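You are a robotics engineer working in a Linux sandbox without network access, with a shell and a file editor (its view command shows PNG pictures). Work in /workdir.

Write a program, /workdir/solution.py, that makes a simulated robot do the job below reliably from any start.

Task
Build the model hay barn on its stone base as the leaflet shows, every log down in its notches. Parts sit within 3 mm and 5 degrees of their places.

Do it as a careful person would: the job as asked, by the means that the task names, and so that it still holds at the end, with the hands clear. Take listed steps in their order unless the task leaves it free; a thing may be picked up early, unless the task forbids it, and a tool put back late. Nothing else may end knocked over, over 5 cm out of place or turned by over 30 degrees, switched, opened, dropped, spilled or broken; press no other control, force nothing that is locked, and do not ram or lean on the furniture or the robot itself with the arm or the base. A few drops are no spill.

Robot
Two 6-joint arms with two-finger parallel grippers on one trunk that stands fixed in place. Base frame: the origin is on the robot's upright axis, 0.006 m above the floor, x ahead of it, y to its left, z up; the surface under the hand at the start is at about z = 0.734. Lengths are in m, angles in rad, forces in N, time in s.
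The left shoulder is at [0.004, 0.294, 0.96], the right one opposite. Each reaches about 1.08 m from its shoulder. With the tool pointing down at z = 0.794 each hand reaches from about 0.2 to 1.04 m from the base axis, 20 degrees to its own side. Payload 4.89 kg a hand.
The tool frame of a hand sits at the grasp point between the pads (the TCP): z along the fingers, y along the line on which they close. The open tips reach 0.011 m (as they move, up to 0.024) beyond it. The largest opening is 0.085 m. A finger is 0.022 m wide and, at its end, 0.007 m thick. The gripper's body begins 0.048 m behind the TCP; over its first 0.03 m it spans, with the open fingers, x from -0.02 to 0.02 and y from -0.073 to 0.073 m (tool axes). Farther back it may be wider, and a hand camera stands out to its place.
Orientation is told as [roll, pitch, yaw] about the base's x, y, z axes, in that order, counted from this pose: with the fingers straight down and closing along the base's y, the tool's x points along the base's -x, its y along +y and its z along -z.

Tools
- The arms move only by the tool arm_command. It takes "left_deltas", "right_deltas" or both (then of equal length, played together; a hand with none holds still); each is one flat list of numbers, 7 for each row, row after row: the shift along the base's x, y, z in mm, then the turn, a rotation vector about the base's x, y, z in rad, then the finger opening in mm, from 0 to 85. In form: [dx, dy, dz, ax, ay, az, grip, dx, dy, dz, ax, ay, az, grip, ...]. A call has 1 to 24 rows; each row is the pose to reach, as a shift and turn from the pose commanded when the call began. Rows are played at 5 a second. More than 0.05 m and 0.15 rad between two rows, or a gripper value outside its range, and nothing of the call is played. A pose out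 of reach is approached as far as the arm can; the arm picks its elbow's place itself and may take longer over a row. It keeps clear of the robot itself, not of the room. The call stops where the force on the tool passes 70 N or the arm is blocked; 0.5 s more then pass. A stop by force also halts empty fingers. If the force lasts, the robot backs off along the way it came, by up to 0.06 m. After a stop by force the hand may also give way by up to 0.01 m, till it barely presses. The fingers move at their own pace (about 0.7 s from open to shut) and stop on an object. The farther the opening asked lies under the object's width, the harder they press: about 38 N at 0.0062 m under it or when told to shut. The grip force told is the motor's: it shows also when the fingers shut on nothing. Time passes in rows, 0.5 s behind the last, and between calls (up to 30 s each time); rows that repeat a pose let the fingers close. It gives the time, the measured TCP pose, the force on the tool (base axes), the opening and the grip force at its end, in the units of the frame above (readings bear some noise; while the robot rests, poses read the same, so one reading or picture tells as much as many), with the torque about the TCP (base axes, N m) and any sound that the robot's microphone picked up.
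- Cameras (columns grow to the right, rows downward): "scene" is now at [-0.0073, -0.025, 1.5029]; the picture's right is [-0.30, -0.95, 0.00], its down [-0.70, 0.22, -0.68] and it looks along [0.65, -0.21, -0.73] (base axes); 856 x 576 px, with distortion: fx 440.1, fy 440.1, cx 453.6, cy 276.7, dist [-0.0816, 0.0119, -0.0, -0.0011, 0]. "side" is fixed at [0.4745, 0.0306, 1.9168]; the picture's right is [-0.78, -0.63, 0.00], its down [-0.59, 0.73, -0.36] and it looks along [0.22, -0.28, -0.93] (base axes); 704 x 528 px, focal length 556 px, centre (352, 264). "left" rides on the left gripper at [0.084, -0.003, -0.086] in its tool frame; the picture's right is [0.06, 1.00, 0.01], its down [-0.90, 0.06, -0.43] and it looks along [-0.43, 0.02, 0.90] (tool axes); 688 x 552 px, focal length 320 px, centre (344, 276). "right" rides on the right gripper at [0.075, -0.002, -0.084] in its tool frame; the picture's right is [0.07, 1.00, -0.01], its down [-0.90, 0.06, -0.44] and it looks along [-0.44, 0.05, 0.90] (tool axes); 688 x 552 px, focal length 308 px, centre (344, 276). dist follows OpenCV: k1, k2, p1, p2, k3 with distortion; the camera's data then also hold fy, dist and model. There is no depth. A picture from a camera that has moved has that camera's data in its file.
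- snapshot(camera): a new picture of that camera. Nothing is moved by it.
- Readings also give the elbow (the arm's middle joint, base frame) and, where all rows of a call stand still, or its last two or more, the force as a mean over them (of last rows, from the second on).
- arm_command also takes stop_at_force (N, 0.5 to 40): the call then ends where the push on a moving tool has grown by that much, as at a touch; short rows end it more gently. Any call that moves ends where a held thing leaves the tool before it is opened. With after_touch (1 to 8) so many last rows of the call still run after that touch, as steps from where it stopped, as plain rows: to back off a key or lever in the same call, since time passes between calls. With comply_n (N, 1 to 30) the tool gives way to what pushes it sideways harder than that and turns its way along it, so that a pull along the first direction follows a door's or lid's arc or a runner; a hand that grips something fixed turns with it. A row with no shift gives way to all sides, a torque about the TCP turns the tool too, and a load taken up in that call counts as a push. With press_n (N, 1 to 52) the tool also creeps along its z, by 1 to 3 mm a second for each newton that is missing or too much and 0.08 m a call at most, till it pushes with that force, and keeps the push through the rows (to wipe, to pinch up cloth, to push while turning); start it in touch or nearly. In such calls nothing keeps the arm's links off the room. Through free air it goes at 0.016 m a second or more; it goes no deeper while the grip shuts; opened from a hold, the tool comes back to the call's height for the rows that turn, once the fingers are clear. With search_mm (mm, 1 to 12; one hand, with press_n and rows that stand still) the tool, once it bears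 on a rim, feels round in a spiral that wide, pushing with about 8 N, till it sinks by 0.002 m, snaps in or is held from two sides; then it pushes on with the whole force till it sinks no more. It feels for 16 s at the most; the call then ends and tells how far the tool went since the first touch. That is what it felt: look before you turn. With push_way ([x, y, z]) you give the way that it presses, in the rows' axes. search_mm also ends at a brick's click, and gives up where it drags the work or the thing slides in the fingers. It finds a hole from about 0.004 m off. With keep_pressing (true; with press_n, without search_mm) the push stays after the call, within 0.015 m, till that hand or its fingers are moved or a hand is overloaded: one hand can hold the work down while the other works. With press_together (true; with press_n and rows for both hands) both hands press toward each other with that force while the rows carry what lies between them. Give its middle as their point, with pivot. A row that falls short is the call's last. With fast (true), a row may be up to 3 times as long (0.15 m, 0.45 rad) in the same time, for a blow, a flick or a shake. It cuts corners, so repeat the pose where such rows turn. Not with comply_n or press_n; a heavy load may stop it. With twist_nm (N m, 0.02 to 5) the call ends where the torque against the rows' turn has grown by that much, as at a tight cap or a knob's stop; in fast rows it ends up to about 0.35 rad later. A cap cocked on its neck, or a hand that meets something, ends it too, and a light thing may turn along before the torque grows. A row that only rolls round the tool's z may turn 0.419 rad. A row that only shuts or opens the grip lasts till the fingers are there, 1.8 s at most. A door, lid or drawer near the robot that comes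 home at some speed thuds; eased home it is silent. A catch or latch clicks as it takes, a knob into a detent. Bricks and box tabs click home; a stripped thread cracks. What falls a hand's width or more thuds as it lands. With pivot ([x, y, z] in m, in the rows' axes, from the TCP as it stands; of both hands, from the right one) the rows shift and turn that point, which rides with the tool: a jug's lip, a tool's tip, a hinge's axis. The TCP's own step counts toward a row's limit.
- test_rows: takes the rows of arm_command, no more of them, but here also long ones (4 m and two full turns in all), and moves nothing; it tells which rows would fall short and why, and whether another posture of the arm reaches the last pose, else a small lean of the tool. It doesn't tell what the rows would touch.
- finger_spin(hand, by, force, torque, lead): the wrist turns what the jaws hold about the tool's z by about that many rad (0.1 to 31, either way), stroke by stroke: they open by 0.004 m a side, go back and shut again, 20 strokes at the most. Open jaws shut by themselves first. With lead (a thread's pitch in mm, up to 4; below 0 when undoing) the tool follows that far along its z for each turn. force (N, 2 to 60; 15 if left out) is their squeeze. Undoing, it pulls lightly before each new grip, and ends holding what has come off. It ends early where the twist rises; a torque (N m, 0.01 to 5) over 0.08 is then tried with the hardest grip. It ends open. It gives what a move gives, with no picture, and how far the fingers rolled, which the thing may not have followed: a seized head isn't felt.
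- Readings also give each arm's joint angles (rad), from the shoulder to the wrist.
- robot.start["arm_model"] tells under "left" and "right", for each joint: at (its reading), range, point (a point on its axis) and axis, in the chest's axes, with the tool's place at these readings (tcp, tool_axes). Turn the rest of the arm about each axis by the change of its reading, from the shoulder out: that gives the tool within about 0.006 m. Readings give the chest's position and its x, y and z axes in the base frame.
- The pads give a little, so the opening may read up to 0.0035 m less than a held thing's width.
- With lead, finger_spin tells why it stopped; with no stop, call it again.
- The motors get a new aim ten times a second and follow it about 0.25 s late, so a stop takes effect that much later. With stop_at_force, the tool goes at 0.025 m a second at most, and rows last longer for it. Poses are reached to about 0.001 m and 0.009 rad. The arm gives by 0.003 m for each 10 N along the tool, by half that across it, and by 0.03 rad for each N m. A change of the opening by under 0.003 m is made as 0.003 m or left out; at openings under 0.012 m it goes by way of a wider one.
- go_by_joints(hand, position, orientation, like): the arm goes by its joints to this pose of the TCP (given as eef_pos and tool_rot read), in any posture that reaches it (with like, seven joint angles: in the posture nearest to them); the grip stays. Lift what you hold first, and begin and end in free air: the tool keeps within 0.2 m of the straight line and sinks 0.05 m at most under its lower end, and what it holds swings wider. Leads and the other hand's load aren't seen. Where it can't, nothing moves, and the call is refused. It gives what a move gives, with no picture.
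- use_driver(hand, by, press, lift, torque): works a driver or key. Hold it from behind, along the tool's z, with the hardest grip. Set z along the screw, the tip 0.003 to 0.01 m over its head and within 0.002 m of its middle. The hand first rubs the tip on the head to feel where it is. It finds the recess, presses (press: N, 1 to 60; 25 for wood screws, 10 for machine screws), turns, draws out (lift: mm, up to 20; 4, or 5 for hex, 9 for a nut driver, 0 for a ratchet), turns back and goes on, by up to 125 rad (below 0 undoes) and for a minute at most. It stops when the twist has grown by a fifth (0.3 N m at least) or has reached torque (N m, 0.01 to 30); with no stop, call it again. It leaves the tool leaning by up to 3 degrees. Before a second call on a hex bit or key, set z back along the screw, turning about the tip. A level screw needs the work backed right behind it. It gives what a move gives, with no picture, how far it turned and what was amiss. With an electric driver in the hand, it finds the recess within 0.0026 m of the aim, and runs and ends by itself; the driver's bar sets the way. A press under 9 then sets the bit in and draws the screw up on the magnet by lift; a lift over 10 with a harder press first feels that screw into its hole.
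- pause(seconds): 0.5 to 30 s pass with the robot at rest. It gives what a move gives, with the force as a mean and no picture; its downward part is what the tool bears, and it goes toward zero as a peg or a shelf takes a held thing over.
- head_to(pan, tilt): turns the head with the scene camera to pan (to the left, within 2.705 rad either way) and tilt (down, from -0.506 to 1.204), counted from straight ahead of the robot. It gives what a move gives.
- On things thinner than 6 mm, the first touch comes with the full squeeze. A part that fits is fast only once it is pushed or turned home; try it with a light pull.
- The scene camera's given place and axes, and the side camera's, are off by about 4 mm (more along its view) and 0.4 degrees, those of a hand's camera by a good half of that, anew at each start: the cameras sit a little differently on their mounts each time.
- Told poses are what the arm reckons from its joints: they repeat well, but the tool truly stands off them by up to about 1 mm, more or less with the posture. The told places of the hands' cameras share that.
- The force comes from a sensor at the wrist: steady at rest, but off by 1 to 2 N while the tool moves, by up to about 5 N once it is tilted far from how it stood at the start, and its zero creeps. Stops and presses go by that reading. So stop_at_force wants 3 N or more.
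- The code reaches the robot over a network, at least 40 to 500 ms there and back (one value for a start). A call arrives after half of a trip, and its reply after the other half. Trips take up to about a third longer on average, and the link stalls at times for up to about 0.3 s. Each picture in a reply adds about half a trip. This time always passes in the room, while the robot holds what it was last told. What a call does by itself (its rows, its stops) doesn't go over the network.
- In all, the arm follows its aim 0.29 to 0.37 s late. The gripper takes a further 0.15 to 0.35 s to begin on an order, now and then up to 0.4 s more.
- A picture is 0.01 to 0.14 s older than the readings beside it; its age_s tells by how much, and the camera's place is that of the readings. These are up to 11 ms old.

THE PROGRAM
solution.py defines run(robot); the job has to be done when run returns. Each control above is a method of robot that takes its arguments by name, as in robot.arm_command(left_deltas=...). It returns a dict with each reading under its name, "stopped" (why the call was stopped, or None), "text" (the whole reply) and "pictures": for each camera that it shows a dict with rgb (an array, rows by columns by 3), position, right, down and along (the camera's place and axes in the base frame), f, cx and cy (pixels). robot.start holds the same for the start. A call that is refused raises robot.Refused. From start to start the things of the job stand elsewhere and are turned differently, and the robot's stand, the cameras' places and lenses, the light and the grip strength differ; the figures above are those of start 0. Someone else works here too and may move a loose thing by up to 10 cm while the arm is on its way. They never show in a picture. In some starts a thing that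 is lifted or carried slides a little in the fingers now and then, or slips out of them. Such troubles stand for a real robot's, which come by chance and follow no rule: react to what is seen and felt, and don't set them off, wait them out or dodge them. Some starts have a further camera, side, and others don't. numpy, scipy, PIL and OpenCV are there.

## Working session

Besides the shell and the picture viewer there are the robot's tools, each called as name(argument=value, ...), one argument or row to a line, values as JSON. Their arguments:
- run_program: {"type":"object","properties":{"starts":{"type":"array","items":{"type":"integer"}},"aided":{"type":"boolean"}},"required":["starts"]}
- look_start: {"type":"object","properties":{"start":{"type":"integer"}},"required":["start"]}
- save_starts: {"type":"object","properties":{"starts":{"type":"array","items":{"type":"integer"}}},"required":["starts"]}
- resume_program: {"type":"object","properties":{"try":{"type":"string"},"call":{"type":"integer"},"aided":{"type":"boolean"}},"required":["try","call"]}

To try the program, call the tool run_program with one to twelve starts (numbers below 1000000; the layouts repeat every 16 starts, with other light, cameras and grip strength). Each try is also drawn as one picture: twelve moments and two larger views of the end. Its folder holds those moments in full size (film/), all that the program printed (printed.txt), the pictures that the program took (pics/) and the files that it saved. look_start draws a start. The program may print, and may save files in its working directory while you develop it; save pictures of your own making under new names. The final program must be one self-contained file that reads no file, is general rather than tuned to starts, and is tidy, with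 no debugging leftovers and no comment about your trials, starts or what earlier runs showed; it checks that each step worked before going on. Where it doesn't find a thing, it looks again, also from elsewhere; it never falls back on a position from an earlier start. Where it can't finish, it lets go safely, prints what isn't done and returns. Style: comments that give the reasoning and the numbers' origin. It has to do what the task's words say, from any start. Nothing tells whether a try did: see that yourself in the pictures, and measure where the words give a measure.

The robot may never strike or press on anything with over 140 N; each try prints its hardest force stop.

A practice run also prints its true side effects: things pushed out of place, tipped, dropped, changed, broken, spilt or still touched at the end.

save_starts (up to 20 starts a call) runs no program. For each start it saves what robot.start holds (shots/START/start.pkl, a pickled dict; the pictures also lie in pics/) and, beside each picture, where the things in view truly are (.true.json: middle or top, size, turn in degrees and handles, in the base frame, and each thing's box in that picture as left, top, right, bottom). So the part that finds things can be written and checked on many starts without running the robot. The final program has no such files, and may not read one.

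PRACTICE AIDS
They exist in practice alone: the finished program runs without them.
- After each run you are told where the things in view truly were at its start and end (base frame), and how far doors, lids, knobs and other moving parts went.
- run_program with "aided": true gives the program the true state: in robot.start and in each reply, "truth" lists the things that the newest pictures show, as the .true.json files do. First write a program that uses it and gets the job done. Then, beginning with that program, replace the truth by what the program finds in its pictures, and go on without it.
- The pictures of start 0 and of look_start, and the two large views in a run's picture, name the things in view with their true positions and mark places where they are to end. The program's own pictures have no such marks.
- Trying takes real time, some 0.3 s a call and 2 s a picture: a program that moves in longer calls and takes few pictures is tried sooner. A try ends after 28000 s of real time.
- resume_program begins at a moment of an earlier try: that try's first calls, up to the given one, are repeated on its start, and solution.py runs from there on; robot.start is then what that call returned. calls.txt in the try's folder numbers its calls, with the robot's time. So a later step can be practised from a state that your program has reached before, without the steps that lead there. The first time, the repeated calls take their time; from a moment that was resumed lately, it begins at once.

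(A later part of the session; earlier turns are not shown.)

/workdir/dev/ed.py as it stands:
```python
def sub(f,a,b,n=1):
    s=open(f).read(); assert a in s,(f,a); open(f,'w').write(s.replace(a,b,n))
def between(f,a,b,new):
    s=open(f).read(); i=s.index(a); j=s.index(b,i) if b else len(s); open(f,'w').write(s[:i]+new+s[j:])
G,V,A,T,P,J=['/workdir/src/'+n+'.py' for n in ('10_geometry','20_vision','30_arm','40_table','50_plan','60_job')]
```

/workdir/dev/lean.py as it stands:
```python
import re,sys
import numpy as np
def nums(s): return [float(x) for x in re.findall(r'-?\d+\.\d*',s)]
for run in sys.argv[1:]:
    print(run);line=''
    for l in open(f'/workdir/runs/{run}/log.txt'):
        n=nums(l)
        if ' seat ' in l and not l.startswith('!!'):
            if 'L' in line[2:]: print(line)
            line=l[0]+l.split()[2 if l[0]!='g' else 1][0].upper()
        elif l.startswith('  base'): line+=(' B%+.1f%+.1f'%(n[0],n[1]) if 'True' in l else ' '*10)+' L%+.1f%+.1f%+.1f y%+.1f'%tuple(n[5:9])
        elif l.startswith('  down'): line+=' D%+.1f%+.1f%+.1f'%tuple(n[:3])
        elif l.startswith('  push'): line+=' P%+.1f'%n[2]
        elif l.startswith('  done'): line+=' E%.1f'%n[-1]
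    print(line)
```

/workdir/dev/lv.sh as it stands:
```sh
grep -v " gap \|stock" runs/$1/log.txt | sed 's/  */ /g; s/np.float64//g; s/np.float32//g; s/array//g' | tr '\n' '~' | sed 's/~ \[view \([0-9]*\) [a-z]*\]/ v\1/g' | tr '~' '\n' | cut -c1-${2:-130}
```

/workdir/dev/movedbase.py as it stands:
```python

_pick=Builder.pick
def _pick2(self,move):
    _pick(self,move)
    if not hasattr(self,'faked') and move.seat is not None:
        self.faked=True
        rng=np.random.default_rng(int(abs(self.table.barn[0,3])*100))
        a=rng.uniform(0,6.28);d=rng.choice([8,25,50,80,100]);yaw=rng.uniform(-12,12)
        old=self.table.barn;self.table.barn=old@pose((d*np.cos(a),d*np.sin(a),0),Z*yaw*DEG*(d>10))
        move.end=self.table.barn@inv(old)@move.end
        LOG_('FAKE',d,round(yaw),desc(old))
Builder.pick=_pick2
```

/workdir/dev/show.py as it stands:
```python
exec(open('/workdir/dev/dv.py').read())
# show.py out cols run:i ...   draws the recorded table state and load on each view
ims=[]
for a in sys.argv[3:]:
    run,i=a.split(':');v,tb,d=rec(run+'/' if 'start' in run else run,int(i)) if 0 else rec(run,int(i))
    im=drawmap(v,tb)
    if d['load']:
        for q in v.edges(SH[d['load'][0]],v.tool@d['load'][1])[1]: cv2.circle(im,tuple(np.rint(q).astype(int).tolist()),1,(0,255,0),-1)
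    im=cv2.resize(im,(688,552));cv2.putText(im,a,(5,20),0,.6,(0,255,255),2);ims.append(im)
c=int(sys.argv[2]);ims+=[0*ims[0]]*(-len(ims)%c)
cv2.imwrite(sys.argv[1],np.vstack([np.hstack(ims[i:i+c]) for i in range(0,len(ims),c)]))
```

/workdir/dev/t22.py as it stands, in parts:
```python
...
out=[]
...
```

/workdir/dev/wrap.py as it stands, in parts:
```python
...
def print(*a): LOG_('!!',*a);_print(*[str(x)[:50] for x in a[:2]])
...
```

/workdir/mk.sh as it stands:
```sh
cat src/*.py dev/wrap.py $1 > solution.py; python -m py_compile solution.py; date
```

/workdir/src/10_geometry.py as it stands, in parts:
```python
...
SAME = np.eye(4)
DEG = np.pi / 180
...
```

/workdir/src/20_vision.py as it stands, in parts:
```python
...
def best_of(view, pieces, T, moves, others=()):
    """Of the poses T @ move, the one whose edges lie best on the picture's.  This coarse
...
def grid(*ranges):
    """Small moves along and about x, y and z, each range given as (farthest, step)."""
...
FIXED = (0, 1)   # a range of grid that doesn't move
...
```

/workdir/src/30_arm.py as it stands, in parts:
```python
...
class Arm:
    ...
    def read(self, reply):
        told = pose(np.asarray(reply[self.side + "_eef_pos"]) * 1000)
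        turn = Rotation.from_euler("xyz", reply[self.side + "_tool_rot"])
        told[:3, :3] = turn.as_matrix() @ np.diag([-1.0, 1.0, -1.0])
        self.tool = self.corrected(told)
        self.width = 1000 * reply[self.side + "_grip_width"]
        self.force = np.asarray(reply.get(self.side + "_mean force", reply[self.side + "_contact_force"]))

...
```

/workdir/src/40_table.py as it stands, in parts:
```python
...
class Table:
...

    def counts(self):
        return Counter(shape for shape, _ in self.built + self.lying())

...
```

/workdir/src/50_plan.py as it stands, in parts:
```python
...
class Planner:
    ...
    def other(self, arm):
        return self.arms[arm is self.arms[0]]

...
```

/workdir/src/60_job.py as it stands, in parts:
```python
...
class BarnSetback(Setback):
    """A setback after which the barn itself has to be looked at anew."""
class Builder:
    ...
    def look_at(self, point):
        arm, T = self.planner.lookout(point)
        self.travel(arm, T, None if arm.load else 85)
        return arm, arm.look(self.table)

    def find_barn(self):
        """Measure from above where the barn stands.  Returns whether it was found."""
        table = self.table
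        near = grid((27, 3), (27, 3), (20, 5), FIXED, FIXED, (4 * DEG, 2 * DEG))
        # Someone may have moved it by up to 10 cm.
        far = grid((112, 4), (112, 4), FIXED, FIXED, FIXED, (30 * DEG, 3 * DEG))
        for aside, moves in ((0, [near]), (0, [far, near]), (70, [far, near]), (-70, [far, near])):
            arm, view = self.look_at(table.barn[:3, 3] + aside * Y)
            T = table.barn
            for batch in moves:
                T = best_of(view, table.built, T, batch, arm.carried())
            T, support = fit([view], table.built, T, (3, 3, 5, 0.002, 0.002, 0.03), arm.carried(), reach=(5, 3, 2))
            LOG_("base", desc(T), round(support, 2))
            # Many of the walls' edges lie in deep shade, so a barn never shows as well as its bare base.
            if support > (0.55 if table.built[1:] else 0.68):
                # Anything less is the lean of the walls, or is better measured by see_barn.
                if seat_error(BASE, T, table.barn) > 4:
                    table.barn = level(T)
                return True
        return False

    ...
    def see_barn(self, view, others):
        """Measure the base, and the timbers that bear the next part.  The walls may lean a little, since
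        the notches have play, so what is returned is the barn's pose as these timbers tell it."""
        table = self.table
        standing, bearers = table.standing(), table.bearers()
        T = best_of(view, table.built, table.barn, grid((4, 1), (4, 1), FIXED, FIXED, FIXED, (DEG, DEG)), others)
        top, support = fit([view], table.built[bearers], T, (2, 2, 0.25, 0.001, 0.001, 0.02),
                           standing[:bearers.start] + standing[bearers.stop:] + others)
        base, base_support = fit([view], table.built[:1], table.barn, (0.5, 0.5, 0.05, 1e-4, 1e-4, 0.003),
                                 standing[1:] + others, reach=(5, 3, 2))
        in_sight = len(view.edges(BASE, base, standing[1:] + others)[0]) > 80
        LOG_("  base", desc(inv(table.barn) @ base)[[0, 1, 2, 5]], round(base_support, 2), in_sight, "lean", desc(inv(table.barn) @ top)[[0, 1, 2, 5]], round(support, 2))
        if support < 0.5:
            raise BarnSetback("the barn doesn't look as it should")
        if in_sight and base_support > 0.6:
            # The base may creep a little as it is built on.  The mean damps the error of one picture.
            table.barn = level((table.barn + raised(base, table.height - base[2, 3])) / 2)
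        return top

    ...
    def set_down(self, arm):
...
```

run_program(
  starts=[221,217,400,401,402,403],
)

```text
start 221: the program ran to its end; ended at 737 s after 373 calls; force stops 0; side effects: none; picture: runs/024_start221/film.png
truly, at the start (base frame, m): barn base middle [0.656, -0.274, 0.763], turned -5.0 degrees; short log middle [0.843, -0.522, 0.758], turned 50.0 degrees; short log middle [0.724, 0.074, 0.758], turned 3.0 degrees; long log middle [0.648, -0.629, 0.758], turned 8.0 degrees; long log middle [0.661, -0.502, 0.758], turned -18.0 degrees; short log middle [0.65, -0.565, 0.758], turned 2.0 degrees; short log middle [0.559, -0.736, 0.758], turned -132.0 degrees; long log middle [0.589, -0.407, 0.758], turned -16.0 degrees; long log middle [0.829, -0.749, 0.758], turned 148.0 degrees; short log middle [0.937, -0.7, 0.758], turned -86.0 degrees; short log middle [0.712, -0.855, 0.758], turned 3.0 degrees; long log middle [0.709, -0.007, 0.758], turned -10.0 degrees; long log middle [0.714, -0.05, 0.758], turned -11.0 degrees; long log middle [0.745, -0.138, 0.758], turned -11.0 degrees; gable middle [0.747, 0.144, 0.769], turned -12.0 degrees; roof panel middle [0.969, 0.021, 0.757], turned -41.0 degrees
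truly, at the end (base frame, m): barn base middle [0.656, -0.274, 0.763], turned -5.0 degrees; short log middle [0.722, -0.281, 0.78], turned 85.0 degrees; short log middle [0.591, -0.269, 0.802], turned -95.0 degrees; long log middle [0.652, -0.319, 0.836], turned -5.0 degrees; long log middle [0.652, -0.319, 0.814], turned -5.0 degrees; short log middle [0.59, -0.268, 0.78], turned -95.0 degrees; short log middle [0.722, -0.281, 0.802], turned 84.0 degrees; long log middle [0.652, -0.319, 0.791], turned -5.0 degrees; long log middle [0.655, -0.275, 0.881], turned 175.0 degrees; short log middle [0.59, -0.269, 0.825], turned 85.0 degrees; short log middle [0.722, -0.281, 0.825], turned 84.0 degrees; long log middle [0.66, -0.231, 0.836], turned -5.0 degrees; long log middle [0.66, -0.231, 0.814], turned -5.0 degrees; long log middle [0.66, -0.231, 0.791], turned -5.0 degrees; gable middle [0.59, -0.269, 0.859], turned -95.0 degrees; roof panel middle [0.65, -0.328, 0.875], turned -5.0 degrees
the barn doesn't look as it should
the fingers didn't get hold of the short log
The barn is built.

start 217: the program ran to its end; ended at 1325 s after 694 calls; force stops 0; side effects: none; picture: runs/024_start217/film.png
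truly, at the start (base frame, m): barn base middle [0.641, -0.212, 0.755], turned 75.0 degrees; short log middle [0.662, -0.482, 0.749], turned -7.0 degrees; short log middle [0.879, -0.74, 0.749], turned 160.0 degrees; long log middle [0.792, -0.677, 0.749], turned 4.0 degrees; long log middle [0.867, -0.618, 0.749], turned -17.0 degrees; short log middle [0.841, -0.468, 0.749], turned -68.0 degrees; short log middle [0.613, -0.402, 0.749], turned -178.0 degrees; long log middle [0.644, -0.756, 0.749], turned 163.0 degrees; long log middle [0.717, 0.106, 0.749], turned -6.0 degrees; short log middle [0.747, 0.005, 0.749], turned -176.0 degrees; short log middle [0.767, 0.058, 0.749], turned -4.0 degrees; long log middle [0.693, -0.547, 0.749], turned -1.0 degrees; long log middle [0.556, -0.649, 0.749], turned -9.0 degrees; long log middle [0.745, -0.065, 0.749], turned -9.0 degrees; gable middle [0.796, 0.155, 0.761], turned -12.0 degrees; roof panel middle [0.991, 0.118, 0.748], turned -129.0 degrees
truly, at the end (base frame, m): barn base middle [0.641, -0.212, 0.755], turned 75.0 degrees; short log middle [0.658, -0.149, 0.771], turned -15.0 degrees; short log middle [0.623, -0.275, 0.794], turned 165.0 degrees; long log middle [0.598, -0.2, 0.828], turned 75.0 degrees; long log middle [0.683, -0.223, 0.828], turned 75.0 degrees; short log middle [0.624, -0.276, 0.771], turned -15.0 degrees; short log middle [0.657, -0.148, 0.816], turned -15.0 degrees; long log middle [0.641, -0.212, 0.873], turned -105.0 degrees; long log middle [0.598, -0.2, 0.782], turned -105.0 degrees; short log middle [0.624, -0.275, 0.816], turned 165.0 degrees; short log middle [0.657, -0.148, 0.794], turned -15.0 degrees; long log middle [0.683, -0.223, 0.805], turned 75.0 degrees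; long log middle [0.598, -0.2, 0.805], turned 75.0 degrees; long log middle [0.683, -0.223, 0.782], turned 75.0 degrees; gable middle [0.658, -0.148, 0.85], turned -15.0 degrees; roof panel middle [0.589, -0.199, 0.866], turned 75.0 degrees
a short log slipped out
a short log slipped out
the short log doesn't go down
The barn is built.

start 400: the program ran to its end; ended at 1967 s after 1050 calls; force stops 0; side effects: none; picture: runs/024_start400/film.png
truly, at the start (base frame, m): barn base middle [0.599, -0.148, 0.75], turned 135.0 degrees; short log middle [0.741, 0.115, 0.745], turned -176.0 degrees; short log middle [0.782, -0.477, 0.745], turned -26.0 degrees; long log middle [0.674, -0.697, 0.745], turned 171.0 degrees; long log middle [0.68, -0.646, 0.745], turned 180.0 degrees; short log middle [0.849, -0.611, 0.745], turned -2.0 degrees; short log middle [0.651, -0.579, 0.745], turned 3.0 degrees; long log middle [0.679, -0.514, 0.745], turned 165.0 degrees; long log middle [0.984, -0.568, 0.745], turned -67.0 degrees; short log middle [0.911, -0.711, 0.745], turned 148.0 degrees; short log middle [0.67, -0.33, 0.745], turned -165.0 degrees; long log middle [0.737, 0.064, 0.745], turned -6.0 degrees; long log middle [0.719, 0.004, 0.745], turned 1.0 degrees; long log middle [0.783, -0.257, 0.745], turned -87.0 degrees; gable middle [0.652, 0.162, 0.756], turned -173.0 degrees; roof panel middle [0.907, 0.07, 0.744], turned -84.0 degrees
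truly, at the end (base frame, m): barn base middle [0.599, -0.148, 0.75], turned 135.0 degrees; short log middle [0.498, -0.264, 0.745], turned 130.0 degrees; short log middle [0.782, -0.477, 0.745], turned -26.0 degrees; long log middle [0.674, -0.697, 0.745], turned 171.0 degrees; long log middle [0.68, -0.646, 0.745], turned 180.0 degrees; short log middle [0.849, -0.611, 0.745], turned -2.0 degrees; short log middle [0.651, -0.579, 0.745], turned 3.0 degrees; long log middle [0.679, -0.514, 0.745], turned 165.0 degrees; long log middle [0.984, -0.568, 0.745], turned -67.0 degrees; short log middle [0.911, -0.711, 0.745], turned 148.0 degrees; short log middle [0.651, -0.357, 0.745], turned 137.0 degrees; long log middle [0.737, 0.064, 0.745], turned -6.0 degrees; long log middle [0.719, 0.004, 0.745], turned 1.0 degrees; long log middle [0.783, -0.257, 0.745], turned -87.0 degrees; gable middle [0.652, 0.162, 0.756], turned -173.0 degrees; roof panel middle [0.907, 0.07, 0.744], turned -84.0 degrees
the barn doesn't look as it should
something lies where the short log was to be set d
something lies where the short log was to be set d
the barn doesn't look as it should
something lies where the short log was to be set d
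the barn doesn't look as it should
the short log doesn't lie as it did
the barn doesn't look as it should
something lies where the short log was to be set d
the barn doesn't look as it should
the barn doesn't look as it should
the barn doesn't look as it should
the barn doesn't look as it should
the barn doesn't look as it should
the barn doesn't look as it should
the barn doesn't look as it should
the barn doesn't look as it should
the barn doesn't look as it should
the barn doesn't look as it should
the barn doesn't look as it should
the barn doesn't look as it should
the barn doesn't look as it should
the barn doesn't look as it should
the barn doesn't look as it should
the barn doesn't look as it should
the barn doesn't look as it should
the barn doesn't look as it should
the barn doesn't look as it should
the barn doesn't look as it should
the barn doesn't look as it should
the barn doesn't look as it should
Not on the barn: 6 x short log, 7 x long log, 2 x gable, 2 x roof p

start 401: the program ran to its end; ended at 812 s after 426 calls; force stops 0; side effects: none; picture: runs/024_start401/film.png
truly, at the start (base frame, m): barn base middle [0.745, -0.024, 0.754], turned -88.0 degrees; short log middle [1.091, -0.401, 0.749], turned -32.0 degrees; short log middle [0.707, -0.503, 0.749], turned 13.0 degrees; long log middle [0.806, -0.308, 0.749], turned 8.0 degrees; long log middle [0.746, 0.166, 0.749], turned 9.0 degrees; short log middle [0.764, -0.187, 0.749], turned 171.0 degrees; short log middle [0.725, -0.253, 0.749], turned 177.0 degrees; long log middle [0.749, 0.243, 0.749], turned 5.0 degrees; long log middle [0.481, 0.287, 0.749], turned 4.0 degrees; short log middle [1.025, -0.28, 0.749], turned -152.0 degrees; short log middle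 [0.577, 0.079, 0.749], turned -116.0 degrees; long log middle [0.959, -0.461, 0.749], turned -59.0 degrees; long log middle [0.75, -0.418, 0.749], turned 179.0 degrees; long log middle [0.567, -0.407, 0.749], turned 41.0 degrees; gable middle [0.689, 0.452, 0.76], turned 162.0 degrees; roof panel middle [0.962, 0.356, 0.748], turned -30.0 degrees
truly, at the end (base frame, m): barn base middle [0.745, -0.024, 0.754], turned -88.0 degrees; short log middle [0.743, 0.042, 0.815], turned 2.0 degrees; short log middle [0.743, 0.042, 0.793], turned 2.0 degrees; long log middle [0.789, -0.022, 0.804], turned 91.0 degrees; long log middle [0.701, -0.025, 0.781], turned -88.0 degrees; short log middle [0.747, -0.09, 0.793], turned -179.0 degrees; short log middle [0.747, -0.09, 0.77], turned -178.0 degrees; long log middle [0.789, -0.022, 0.781], turned -88.0 degrees; long log middle [0.701, -0.025, 0.804], turned -88.0 degrees; short log middle [0.747, -0.09, 0.815], turned -178.0 degrees; short log middle [0.744, 0.042, 0.77], turned -178.0 degrees; long log middle [0.745, -0.024, 0.872], turned 91.0 degrees; long log middle [0.701, -0.025, 0.827], turned -89.0 degrees; long log middle [0.789, -0.023, 0.827], turned 91.0 degrees; gable middle [0.747, -0.09, 0.849], turned -179.0 degrees; roof panel middle [0.692, -0.025, 0.865], turned -89.0 degrees
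the short log is 7.7 mm off its place
the short log doesn't go down
the fingers didn't get hold of the short log
the roof panel needs another grasp
The barn is built.

start 402: the program ran to its end; ended at 2048 s after 1040 calls; force stops 0; side effects: none; picture: runs/024_start402/film.png
truly, at the start (base frame, m): barn base middle [0.658, -0.166, 0.754], turned -2.0 degrees; short log middle [0.792, -0.573, 0.749], turned -32.0 degrees; short log middle [0.592, -0.366, 0.749], turned 18.0 degrees; long log middle [0.547, -0.479, 0.749], turned 165.0 degrees; long log middle [0.658, 0.109, 0.749], turned -176.0 degrees; short log middle [0.846, -0.666, 0.749], turned 178.0 degrees; short log middle [0.956, -0.53, 0.749], turned 13.0 degrees; long log middle [0.817, -0.434, 0.749], turned -152.0 degrees; long log middle [0.671, 0.158, 0.749], turned -171.0 degrees; short log middle [0.642, -0.667, 0.749], turned 83.0 degrees; short log middle [0.629, -0.558, 0.749], turned -20.0 degrees; long log middle [0.53, -0.611, 0.749], turned -72.0 degrees; long log middle [0.667, 0.051, 0.749], turned 10.0 degrees; long log middle [0.782, -0.018, 0.749], turned 4.0 degrees; gable middle [0.82, 0.216, 0.76], turned -90.0 degrees; roof panel middle [0.991, 0.185, 0.748], turned 161.0 degrees
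truly, at the end (base frame, m): barn base middle [0.658, -0.166, 0.754], turned -2.0 degrees; short log middle [0.699, -0.334, 0.749], turned -10.0 degrees; short log middle [0.694, -0.273, 0.749], turned -1.0 degrees; long log middle [0.547, -0.479, 0.749], turned 165.0 degrees; long log middle [0.658, 0.109, 0.749], turned -176.0 degrees; short log middle [0.846, -0.666, 0.749], turned 178.0 degrees; short log middle [0.956, -0.53, 0.749], turned 13.0 degrees; long log middle [0.817, -0.434, 0.749], turned -152.0 degrees; long log middle [0.671, 0.158, 0.749], turned -171.0 degrees; short log middle [0.642, -0.667, 0.749], turned 83.0 degrees; short log middle [0.629, -0.558, 0.749], turned -20.0 degrees; long log middle [0.53, -0.611, 0.749], turned -72.0 degrees; long log middle [0.667, 0.051, 0.749], turned 10.0 degrees; long log middle [0.782, -0.018, 0.749], turned 4.0 degrees; gable middle [0.82, 0.216, 0.76], turned -90.0 degrees; roof panel middle [0.991, 0.185, 0.748], turned 161.0 degrees
the barn doesn't look as it should
the barn doesn't look as it should
the barn doesn't look as it should
the barn doesn't look as it should
the barn doesn't look as it should
the barn doesn't look as it should
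the barn doesn't look as it should
the barn doesn't look as it should
the barn doesn't look as it should
the barn doesn't look as it should
the barn doesn't look as it should
the barn doesn't look as it should
the barn doesn't look as it should
the barn doesn't look as it should
a short log slipped out
the barn doesn't look as it should
the barn doesn't look as it should
the barn doesn't look as it should
the barn doesn't look as it should
the barn doesn't look as it should
the barn doesn't look as it should
the barn doesn't look as it should
the barn doesn't look as it should
the barn doesn't look as it should
the barn doesn't look as it should
the barn doesn't look as it should
the barn doesn't look as it should
the barn doesn't look as it should
the barn doesn't look as it should
the barn doesn't look as it should
the barn doesn't look as it should
Not on the barn: 6 x short log, 7 x long log, 2 x gable, 2 x roof p

start 403: the program ran to its end; ended at 642 s after 331 calls; force stops 0; side effects: none; picture: runs/024_start403/film.png
truly, at the start (base frame, m): barn base middle [0.696, -0.103, 0.748], turned -82.0 degrees; short log middle [0.963, -0.359, 0.743], turned 154.0 degrees; short log middle [0.642, -0.361, 0.743], turned 10.0 degrees; long log middle [0.701, -0.449, 0.743], turned 155.0 degrees; long log middle [0.73, 0.109, 0.743], turned 1.0 degrees; short log middle [0.694, 0.063, 0.743], turned 5.0 degrees; short log middle [0.605, -0.626, 0.743], turned -64.0 degrees; long log middle [0.563, -0.501, 0.743], turned 174.0 degrees; long log middle [0.676, 0.151, 0.743], turned -173.0 degrees; short log middle [0.706, 0.209, 0.743], turned 172.0 degrees; short log middle [0.699, -0.292, 0.743], turned 12.0 degrees; long log middle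 [0.752, -0.593, 0.743], turned -135.0 degrees; long log middle [0.969, -0.534, 0.743], turned 88.0 degrees; long log middle [0.872, -0.484, 0.743], turned 93.0 degrees; gable middle [0.668, 0.282, 0.754], turned 16.0 degrees; roof panel middle [0.889, 0.135, 0.742], turned -95.0 degrees
truly, at the end (base frame, m): barn base middle [0.696, -0.103, 0.748], turned -82.0 degrees; short log middle [0.706, -0.168, 0.81], turned -171.0 degrees; short log middle [0.706, -0.168, 0.787], turned 8.0 degrees; long log middle [0.653, -0.109, 0.799], turned -81.0 degrees; long log middle [0.74, -0.096, 0.776], turned -82.0 degrees; short log middle [0.686, -0.037, 0.765], turned 8.0 degrees; short log middle [0.686, -0.038, 0.81], turned 9.0 degrees; long log middle [0.739, -0.096, 0.799], turned -81.0 degrees; long log middle [0.652, -0.109, 0.776], turned 98.0 degrees; short log middle [0.686, -0.037, 0.787], turned -172.0 degrees; short log middle [0.705, -0.168, 0.765], turned 8.0 degrees; long log middle [0.652, -0.109, 0.821], turned -81.0 degrees; long log middle [0.695, -0.102, 0.866], turned -81.0 degrees; long log middle [0.739, -0.096, 0.821], turned -81.0 degrees; gable middle [0.686, -0.037, 0.844], turned 9.0 degrees; roof panel middle [0.643, -0.11, 0.86], turned -81.0 degrees
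the barn doesn't look as it should
The barn is built.
```

```bash
cd /workdir; for s in 400 402 401 221 403 217; do echo "== $s"; sh dev/lv.sh 024_start$s 140 | grep -A16 FAKE; done
```

```text
== 400
FAKE 100 2 [ 598.6 -147.4 734.2 0. 0. 135.4] v30
 held [0. 0.1 0. 0.2 0. 0. ] 0.91 22.1
 base [ 0.6 -0.4 0. 0. ] 0.26 True lean [-4. 4.3 0.1 1. ] 0.26
!! the barn doesn't look as it should v31
base [660.2 -84.7 733.8 0. -0. 135.4] 0.54 v32
base [661.7 -84.3 733.8 0. -0. 134.3] 0.44 v33
base [662.1 -84. 734.4 -0. -0. 134.2] 0.36 v34
base [730.4 21.7 744.1 0. 0. 136.1] 0.33 v35
 held [ 0.1 0. -0.1 0. -0. 0.1] 0.91 22.1
!! something lies where the short log was to be set down v36
base [660.3 -84.5 734. 0. -0. 135.4] 0.52 v37
base [661.7 -84.1 733.9 0. 0. 134.5] 0.42 v38
base [661.9 -84.4 734.3 -0. -0. 134.4] 0.38 v39
base [739.3 13.2 730.3 0. 0. 103.3] 0.39 v40
 held [-0.1 -0. 0.1 -0.2 0.3 0.1] 0.89 22.1
!! something lies where the short log was to be set down v41
base [660.3 -84.6 734.1 0. -0. 135.4] 0.53 v42
== 402
FAKE 100 -8 [ 657.9 -166. 737.3 0. 0. 178. ] v22
 held [-0. -0. 0. -0. 0. -0.] 0.91 22.0
 base [ 0.2 -0.1 -0. 0. ] 0.17 True lean [-3.7 0.1 -0.1 1.1] 0.18
!! the barn doesn't look as it should v23
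base [ 773.4 -174.6 741.8 -0. -0. 174.1] 0.33 v24
base [ 793.9 -170.6 737. -0. -0. 178.1] 0.45 v25
base [ 773.5 -169.2 737.5 -0. -0. 178.6] 0.46 v26
base [ 749. -172.4 742.4 0. -0. 175.2] 0.43 v27
 held [ 0. 0. -0.1 0.1 -0.1 0. ] 0.89 22.0
 put [ 697.2 -293.6 737.3 0. 0. 4.9] [-0.6 0.3 0.3 0.2 -0.2 -0.3] [-0.2 0.5 0.7] v28
 pick False True [ 0.5 -0.4 0. 0. 0. -0.4] [0.93, 0.76, 0.61, 0.56] v29 v30 v31 v32 v33
studied [ 756.7 -150.1 737.3] 17 1 []
short log right (0, 0, 0, 0) [ 698. -294.] seat 173.2 v34
 pick False True [ 0.2 0.4 0.4 -0. -0. 0.1] [0.94, 0.78, 0.64, 0.56]
 gripped 187.4 22.0 [-0.2 0.5 0.5] v35
 held [-0.6 -0. 0.4 0.1 -0.1 0.2] 0.9 22.0 v36
 held [-0. -0. -1.8 -0.1 -0. -0. ] 0.92 22.0
== 401
FAKE 8 11 [745.1 -23.8 737.7 0. 0. 91.5] v27
 held [-0.1 -0. 0.1 0. 0.1 -0. ] 0.89 22.0
 base [ 0.5 -0.5 0. -0.1] 0.46 True lean [ 0.4 -4.6 0.1 -0.3] 0.58
 down [ 0.9 0. 5.8 -0. 0.3 -0. ] [1.1 0.2 0.8] v28
 held [ 0. 0. -0.1 0. -0. -0. ] 0.88 22.0
 push [ 0.8 0.1 5.6 -0. 0. -0.1] [ 1.2 -0.2 7.2] v29
 held [-0.1 -0. 0.2 0. 0.1 -0. ] 0.9 22.0
 base [ 0.6 -0. 0. -0.1] 0.46 True lean [ 0.4 -4.5 0.2 -0.3] 0.61
 down [ 0.3 0.7 5.7 -0. 0.3 -0.1] [ 0.6 -0.6 1. ] v30
 held [ 0. 0. -0. 0. -0. 0.] 0.86 22.0
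 push [ 0.1 0.7 5.6 0. 0.3 -0. ] [ 0.8 -1.1 6.7] v31
 held [ 0. 0. 0.1 0. -0.1 -0. ] 0.9 22.0
 base [ 0.3 -0.2 -0. -0.1] 0.46 True lean [ 0.1 -4.6 0.1 -0.2] 0.59
 down [ 0.2 -0.2 6.5 0.1 0.2 -0.1] [0.2 1. 0.9] v32
 held [ 0. 0. -0. 0. -0. 0.] 0.88 22.0
 push [ 0.4 -0.1 5.7 -0.6 0.2 -0.2] [0.6 1. 6.7] v33
 held [-0. -0. 0.1 0. 0. 0.1] 0.92 22.0
== 221
FAKE 50 1 [ 655.8 -274.5 747.2 0. 0. 174.6] v25
 held [-0.1 -0. 0.1 -0. -0. 0. ] 0.89 22.0
 base [-0.2 0. -0. 0. ] 0.22 True lean [-2.8 4.1 0.2 0.8] 0.31
!! the barn doesn't look as it should v26
base [ 678. -276.8 748. 0. 0. 174.3] 0.54 v27
base [ 655.8 -274.6 747.3 0. -0. 174.6] 0.83 v28
 held [ 0.1 -0. -0.1 -0.1 0. -0. ] 0.89 22.0
 put [ 480.1 -264.1 747.2 0. 0. -93.3] [-0. -0.2 0.2 -0.1 0.3 0. ] [-0.3 -0.6 0.7] v29
 pick False True [-0.2 -0.7 0.2 -0. 0. -0. ] [0.83, 0.79, 0.62, 0.6] v30 v31 v32 v33 v34
studied [ 655.8 -274.6 747.3] 17 1 []
short log left (0, 0, 0, 0) [ 479. -263.] seat 94.0 v35
 pick False True [ 0.7 0. 0.2 0. 0. -0.1] [0.9, 0.8, 0.79, 0.66]
 gripped 187.8 22.0 [ 0.5 -0.4 0.9] v36
 held [-0.8 0. -0.1 0.3 0.4 -0.1] 0.88 22.0 v37
 held [ 0. 0.1 0. 0.2 0. -0. ] 0.85 22.0
 base [ 0.1 -0. 0. -0. ] 0.94 True lean [ 0.1 -0. 0. -0. ] 0.94
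 down [ 0.4 -0.1 0.1 -0.1 -0.1 -0.2] [ 1.1 -1.1 1.4] v38
== 403
FAKE 50 -5 [ 695.9 -102.9 732.6 0. 0. 98.1] v23
 held [-0. -0. 0. -0.1 0. 0. ] 0.86 22.0
 base [-0.2 -0.8 0. 0.1] 0.16 True lean [-1.8 -4.2 -0.1 1.2] 0.17
!! the barn doesn't look as it should v24
base [723.5 -99.3 731.7 0.1 -0. 98. ] 0.38 v25
base [ 695.8 -102.8 732.5 -0. 0. 98. ] 0.84 v26
 held [-0. -0. -0. -0.1 0. 0. ] 0.84 22.0
 put [ 546.2 -108.8 732.6 0. 0. -74.5] [ 0.3 0.3 -0.2 -0.1 0.1 0.3] [-0.2 0.6 0.8] v27
 pick False True [ 0.2 -0.1 0.1 0. -0.1 0.3] [0.93, 0.82, 0.64, 0.6] v28 v29 v30 v31 v32
studied [ 695.8 -102.8 732.5] 17 1 []
short log right (0, 0, 0, 0) [ 699. -293.] seat 156.6 v33
 pick False True [ 1.1 0.9 0.4 -0. -0. -0.1] [0.92, 0.81, 0.67, 0.56]
 gripped 170.1 22.0 [-0.5 0.5 0.5] v34
 held [-1.3 0.1 0.7 -0.3 0.1 -0.1] 0.87 22.0 v35
 held [-0. -0.1 0.1 -0.1 0.1 0. ] 0.9 22.0
 base [-0.5 -0.3 -0. -0. ] 0.95 True lean [-0.5 -0.3 -0. -0. ] 0.96
 down [ 0.3 0.3 0.2 0.1 -0. -0. ] [-0.4 1.3 0.2] v36
== 217
FAKE 8 5 [ 640.3 -212.2 738.6 0. 0. 74.9]
 call 61 125.1 0.0851 0.0 stopped in row 4 (right hand): the held thing left the tool; the commanded pose is now the measured one
drop at [ 616.2 -317.3 813. -179.9 0.3 170. ] barn [-100.4 -7.4 74.4 -179.9 0.3 95.2]
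!! a short log slipped out v23 v24 v25 v26 v27
 stray 2570 0.97 [('short log', ([ 612.9, -422.7, 747.5, 89.9, -0.3, -1.3]), 0.9)]
studied [ 616.6 -317.4 796. ] 17 1 []
short log left (0, 0, 0, 0) [746. 5.] seat 91.2 v28
 pick False True [ 0.7 -0.5 0.7 0. -0.1 -0.2] [0.91, 0.8, 0.62, 0.57]
 gripped 154.1 22.1 [-0.3 0.4 0.3]
 call 78 155.6 0.0 0.0851 stopped in row 6 (left hand): the held thing left the tool; the commanded pose is now the measured one
drop at [ 747.5 4.2 825. 179.6 -0.2 -176.4] barn [244.2 -50.2 86.4 179.6 -0.2 108.7]
!! a short log slipped out v29 v30 v31 v32 v33
 stray 2687 0.96 [('short log', ([746.9, 0.5, 744.1, 45.2, 0.6, 0.6]), 0.81)]
studied [747.4 4.3 808.3] 17 1 []
short log right (0, 0, 0, 0) [ 662. -482.] seat 141.7 v34
 pick False True [-0. -0.7 0.8 -0. 0. 0. ] [0.9, 0.76, 0.66, 0.5]
 gripped 185.1 22.1 [-0.2 -0.1 0.8] v35
```

```bash
cd /workdir && OMP_NUM_THREADS=1 python dev/show.py v/a.png 3 024_start400:31 024_start400:33 024_start400:34 024_start402:23 024_start402:25 024_start402:29; sh dev/lv.sh 024_start401 140 | grep -v "held\|push\|down \[" | grep -A22 FAKE; sh dev/lv.sh 024_start221 140 | grep -B6 -A6 "get hold"
```

```text
FAKE 8 11 [745.1 -23.8 737.7 0. 0. 91.5] v27
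 base [ 0.5 -0.5 0. -0.1] 0.46 True lean [ 0.4 -4.6 0.1 -0.3] 0.58
 base [ 0.6 -0. 0. -0.1] 0.46 True lean [ 0.4 -4.5 0.2 -0.3] 0.61
 base [ 0.3 -0.2 -0. -0.1] 0.46 True lean [ 0.1 -4.6 0.1 -0.2] 0.59
 base [ 0.4 0.5 -0. -0. ] 0.44 True lean [ 0.3 -4.6 0.1 -0.3] 0.59
 shift [-7.4 -0.6 -0. ] [7.2 0.5 0.2] [5.5 1.3 7.2] v35
 base [ 0.7 -0.7 0. -0.1] 0.43 True lean [ 0.7 -4.5 0.1 -0.4] 0.54
 done [ 7.5 0.7 0.3 0.1 0.1 -0.3] 0.93 7.7
!! the short log is 7.7 mm off its place
short log right (0, 0, 0, 0) [746. -90.] seat 166.6 v36
 pick True True [-0.2 -0.1 -0.1 0.2 -0.5 0. ] [0.92, 0.84, 0.73, 0.73]
 gripped 175.8 22.0 [ 1. -0.2 0.5] v37
 base [ 0.5 0.1 0. -0.1] 0.44 True lean [ 0.4 -4.3 0.1 -0.2] 0.59
 base [ 0.4 0.2 -0. -0.1] 0.44 True lean [ 0.2 -4.6 0.1 -0.3] 0.55
 base [ 0.4 -0.2 -0. -0. ] 0.45 True lean [ 0.3 -4.4 0.1 -0.3] 0.59
 base [ 0.4 -0.5 -0. -0.1] 0.43 True lean [ 0.3 -4.6 0.1 -0.3] 0.57
 base [ 0.6 0.1 -0. -0.1] 0.44 True lean [ 0.4 -4.6 0.1 -0.3] 0.6
!! the short log doesn't go down v48
base [744.9 -23.6 737.4 -0.1 0. 91.5] 0.84 v49
 put [594.3 -79.9 737.7 0. 0. 79.4] [-0.3 -0.1 0.1 -0.1 0.2 0. ] [-0.1 -0.3 1.1] v50
 pick False True [-0.1 0.2 -0.4 -0. 0.1 -0.1] [0.88, 0.81, 0.62, 0.59] v51 v52 v53 v54 v55
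studied [744.9 -23.6 737.4] 17 1 []
short log right (0, 0, 0, 0) [ 725. -254.] seat 242.9 v56
 push [ 0.1 0.2 -0. 0.1 0.1 0.1] [-0.7 -0.2 6.2] v52
 base [-0. -0.1 0. -0. ] 0.93 True lean [0.3 0.2 0.2 0. ] 0.84
 done [-0.6 -0.7 0.5 0.1 0.2 0. ] 0.95 0.9
short log left (0, 0, 0, 0) [725. 73.] seat 205.8 v53
 pick False True [-0.8 1.1 0.1 -0. -0. -0.2] [0.9, 0.76, 0.72, 0.59]
 gripped 300.6 0.0 [ 0.5 -0.9 0.7]
!! the fingers didn't get hold of the short log v54 v55 v56 v57 v58
 stray 2315 0.92 [('short log', ([633.2, 74.2, 747. , -0. , -0. , 2.6]), 0.87)]
studied [723.8 73.6 775.1] 13 5 []
short log left (0, 0, 0, 0) [633. 74.] seat 313.7 v59
 pick False True [ 0.6 -0.3 0.4 0. 0. -0.1] [0.91, 0.78, 0.75, 0.6]
 gripped 328.2 22.0 [ 0.4 -0.8 1. ] v60
 held [-0.6 0.1 -0.5 0.1 0.4 -0.3] 0.88 22.0 v61
```

View /workdir/v/a.png

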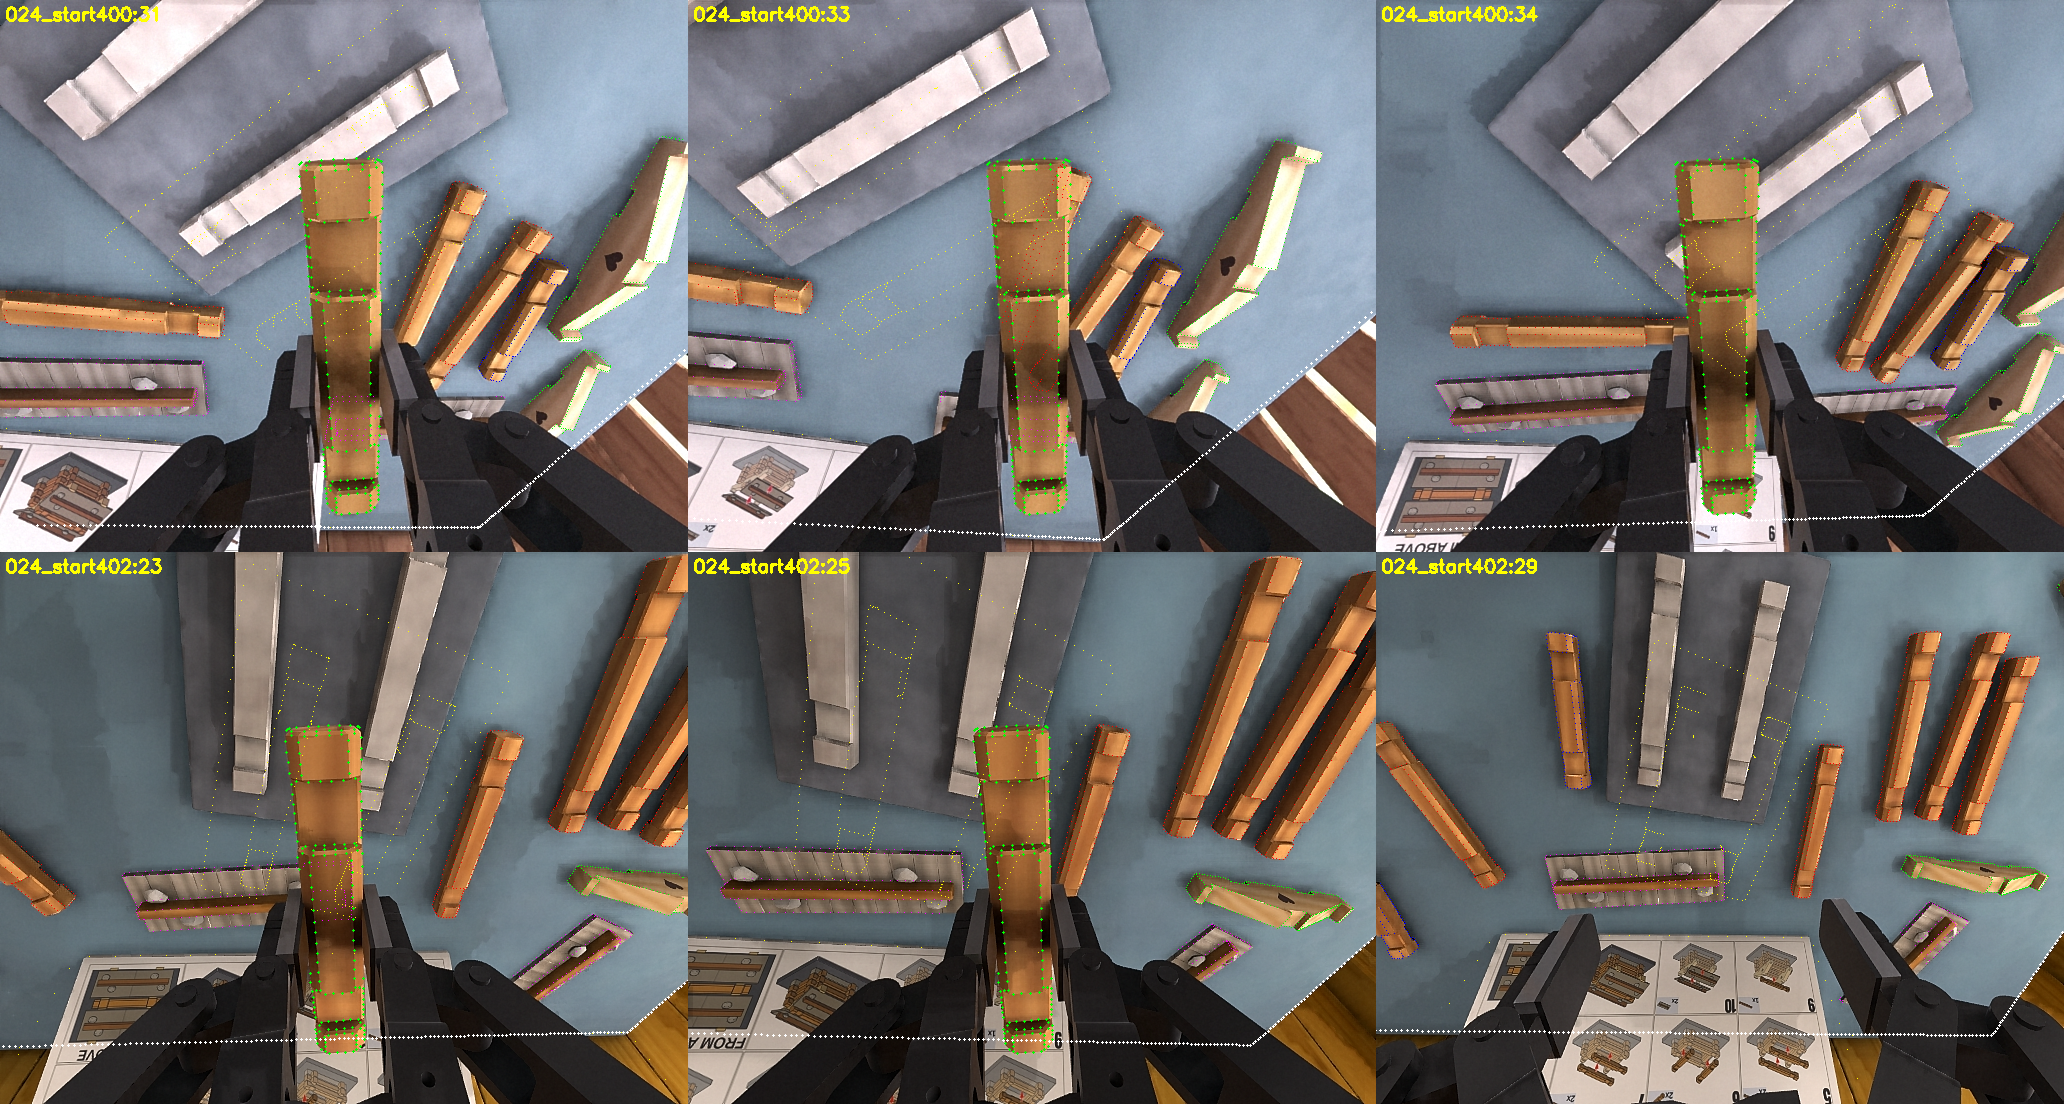

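```bash
cd /workdir && cat > dev/t40.py <<'E'
import re,glob,collections,numpy as np
S=collections.defaultdict(list);B=collections.defaultdict(list);F=[]
for f in sorted(glob.glob('runs/01[5-9]_*/log.txt')):
    n=0
    for l in open(f):
        x=[float(v) for v in re.findall(r'-?\d+\.\d*',l)]
        if l.startswith('  base'):
            S[n].append(x[-1])
            if 'True' in l:B[n].append(x[4])
        elif l.startswith('  done'): n+=1
        elif 'off its place' in l or "isn't in its seat" in l: n-=1
        elif l.startswith('base'): F.append((n>0,x[-1]))
for n in sorted(S): print(n,len(S[n]),np.sort(S[n])[:4],np.median(S[n]),'|',len(B[n]),np.sort(B[n])[:4],np.median(B[n]) if B[n] else '')
for k in (False,True): print(k,np.sort([s for b,s in F if b==k])[:8])
E
python dev/t40.py
```

```text
0 51 [0.25 0.85 0.85 0.87] 0.93 | 51 [0.16 0.8  0.84 0.84] 0.92
1 50 [0.86 0.89 0.89 0.9 ] 0.93 | 50 [0.8  0.86 0.87 0.88] 0.92
2 50 [0.8  0.82 0.82 0.83] 0.9 | 50 [0.85 0.86 0.86 0.88] 0.92
3 50 [0.8  0.82 0.82 0.83] 0.92 | 50 [0.74 0.78 0.79 0.8 ] 0.9
4 52 [0.62 0.78 0.81 0.81] 0.89 | 52 [0.72 0.74 0.77 0.78] 0.9
5 50 [0.81 0.82 0.82 0.85] 0.92 | 50 [0.83 0.84 0.84 0.84] 0.9
6 50 [0.73 0.78 0.79 0.79] 0.89 | 50 [0.75 0.77 0.8  0.81] 0.88
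7 50 [0.7  0.76 0.76 0.77] 0.89 | 50 [0.79 0.8  0.8  0.81] 0.91
8 50 [0.75 0.79 0.81 0.81] 0.88 | 50 [0.76 0.76 0.77 0.77] 0.87
9 51 [0.77 0.8  0.81 0.82] 0.91 | 51 [0.69 0.7  0.71 0.72] 0.87
10 50 [0.76 0.77 0.78 0.79] 0.86 | 45 [0.8  0.81 0.83 0.84] 0.89
11 50 [0.75 0.76 0.77 0.77] 0.87 | 46 [0.76 0.77 0.81 0.81] 0.89
12 52 [0.75 0.79 0.82 0.83] 0.89 | 51 [0.75 0.76 0.76 0.78] 0.87
13 52 [0.76 0.8  0.82 0.84] 0.9 | 45 [0.69 0.74 0.77 0.8 ] 0.88
14 48 [0.71 0.75 0.77 0.8 ] 0.86 | 40 [0.66 0.71 0.72 0.72] 0.83
15 49 [0.79 0.8  0.82 0.83] 0.89 | 7 [0.83 0.85 0.9  0.93] 0.93
16 46 [0.74 0.75 0.76 0.77] 0.895 | 17 [0.61 0.65 0.69 0.75] 0.81
False [0.35 0.79 0.82 0.83 0.84 0.85 0.85 0.87]
True [0.64 0.71 0.74 0.75 0.76 0.77 0.77 0.77]
```

```bash
cd /workdir && cat > /tmp/e4.py <<'E'
exec(open('/workdir/dev/ed.py').read())
between(J,"        # Someone may have moved it by up to 10 cm.","            for batch in moves:\n                T = best_of(view, table.built",'''        wide = grid((44, 4), (44, 4), FIXED, FIXED, FIXED, (30 * DEG, 3 * DEG))
        # Someone may have moved it by up to 10 cm.  Each place gets a look of its
        # own, since with the base half out of sight one sill passes for the other.
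        around = sorted(grid((75, 75), (75, 75)), key=norm)
        for step, moves in [(SAME, [near])] + [(step, [wide, near]) for step in around]:
            T = table.barn @ step
            arm, view = self.look_at(T[:3, 3])
''')
sub(J,'''            # Many of the walls' edges lie in deep shade, so a barn never shows as well as its bare base.
            if support > (0.55 if table.built[1:] else 0.68):''','''            if support > table.least_support():''')
sub(J,'''        if support < 0.5:
            raise BarnSetback("the barn doesn't''','''        if support < table.least_support():
            raise BarnSetback("the barn doesn't''')
sub(T,'''    def counts(self):''','''    def least_support(self):
        """The share of the barn's edges that a picture must bear out.  The higher the walls, the more lie in shade."""
        return max(0.7 - 0.02 * len(self.built), 0.54)

    def counts(self):''')
E
python /tmp/e4.py; sed -n '/def find_barn/,/return False/p' src/60_job.py; sed -i 's/d=rng.choice(\[8,25,50,80,100\])/d=rng.choice([8,25,50,80,100])/' dev/movedbase.py; for s in 221 217 401 403; do python dev/lean.py 024_start$s | tail -3; done; sh mk.sh dev/movedbase.py
```

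```text
    def find_barn(self):
        """Measure from above where the barn stands.  Returns whether it was found."""
        table = self.table
        near = grid((27, 3), (27, 3), (20, 5), FIXED, FIXED, (4 * DEG, 2 * DEG))
        wide = grid((44, 4), (44, 4), FIXED, FIXED, FIXED, (30 * DEG, 3 * DEG))
        # Someone may have moved it by up to 10 cm.  Each place gets a look of its
        # own, since with the base half out of sight one sill passes for the other.
        around = sorted(grid((75, 75), (75, 75)), key=norm)
        for step, moves in [(SAME, [near])] + [(step, [wide, near]) for step in around]:
            T = table.barn @ step
            arm, view = self.look_at(T[:3, 3])
            for batch in moves:
                T = best_of(view, table.built, T, batch, arm.carried())
            T, support = fit([view], table.built, T, (3, 3, 5, 0.002, 0.002, 0.03), arm.carried(), reach=(5, 3, 2))
            LOG_("base", desc(T), round(support, 2))
            if support > table.least_support():
                # Anything less is the lean of the walls, or is better measured by see_barn.
                if seat_error(BASE, T, table.barn) > 4:
                    table.barn = level(T)
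                return True
        return False
lR B-0.0-0.1 L-0.8+0.6+0.4 y-0.1 D+0.0+0.4+0.2 B-0.1-0.1 L-0.1+0.5+0.5 y-0.1 E1.1
rR           L+0.3+0.3+0.6 y+0.1 D-0.2-0.1-0.8           L+0.4+0.2+0.6 y+0.0 E0.6
rR           L-0.1+0.8+0.4 y+0.1 D-0.1+0.3-0.4 B-0.3+0.7 L-0.2+0.6+0.4 y+0.3 E0.4
lR B+0.1-0.2 L+0.8+0.2+0.6 y-0.0 D-0.1+0.2-0.1 B-0.0-0.1 L+0.7+0.5+0.4 y+0.0 E1.0
rR           L+1.1+0.6+0.3 y+0.1 D+0.1-0.2-0.7           L+1.0+0.3+0.5 y-0.1 E0.9
rL           L-0.4+0.0+0.2 y+0.4 D+0.1-0.1-1.2 B+0.3+0.1 L+0.5+0.0+0.5 y+0.1 E1.1
lR B-0.0-0.2 L-0.8-0.1+0.5 y+0.1 D-0.1+0.0+0.2 B-0.2-0.1 L-0.6+0.1+0.4 y+0.0 E0.8
rL           L-0.3-0.9-0.1 y-0.2 D+0.2-0.5-0.4 B-0.2-0.1 L-0.2-0.1+0.8 y-0.0 E0.6
rR B-0.0+0.2 L-0.1+0.5+0.2 y-0.3 D-0.1+0.1-0.2 B-0.1+0.3 L-0.2+0.0+0.4 y-0.3 E0.6
lR B+0.1-0.2 L+0.8+0.4-0.1 y+0.6 D-0.1-0.0+0.4 B+0.1-0.2 L+0.7+0.6+0.3 y+0.6 E1.7
rR           L+0.3+1.3+0.3 y+0.5 D+0.0-0.4-0.7           L+0.6+1.1+0.2 y+0.7 E1.6
rL           L+0.8+0.6+0.5 y+0.8 D+0.3+0.0-1.1 B+0.2+0.6 L+0.5+0.2+0.2 y+0.8 E1.7
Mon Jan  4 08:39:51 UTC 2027
```

```bash
cd /workdir && cat > /tmp/e5.py <<'E'
exec(open('/workdir/dev/ed.py').read())
between(J,"        if self.barn_in_doubt:\n            # Nothing can","        elif self.doubts:",'''        if self.barn_in_doubt:
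            # Nothing can be planned, or even set down, without knowing where
            # it stands.  But a look past a load isn't taken as the last word.
            self.find_barn()
            if not loaded:
                self.barn_in_doubt = False
                self.doubts.append(table.barn[:3, 3])
        if loaded:
            self.set_down(loaded[0])
''')
E
python /tmp/e5.py; sed -i 's/d=rng.choice(\[8,25,50,80,100\])/d=rng.choice([7,70,100,100,100])/' dev/movedbase.py; sh mk.sh dev/movedbase.py
```

```text
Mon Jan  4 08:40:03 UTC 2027
```

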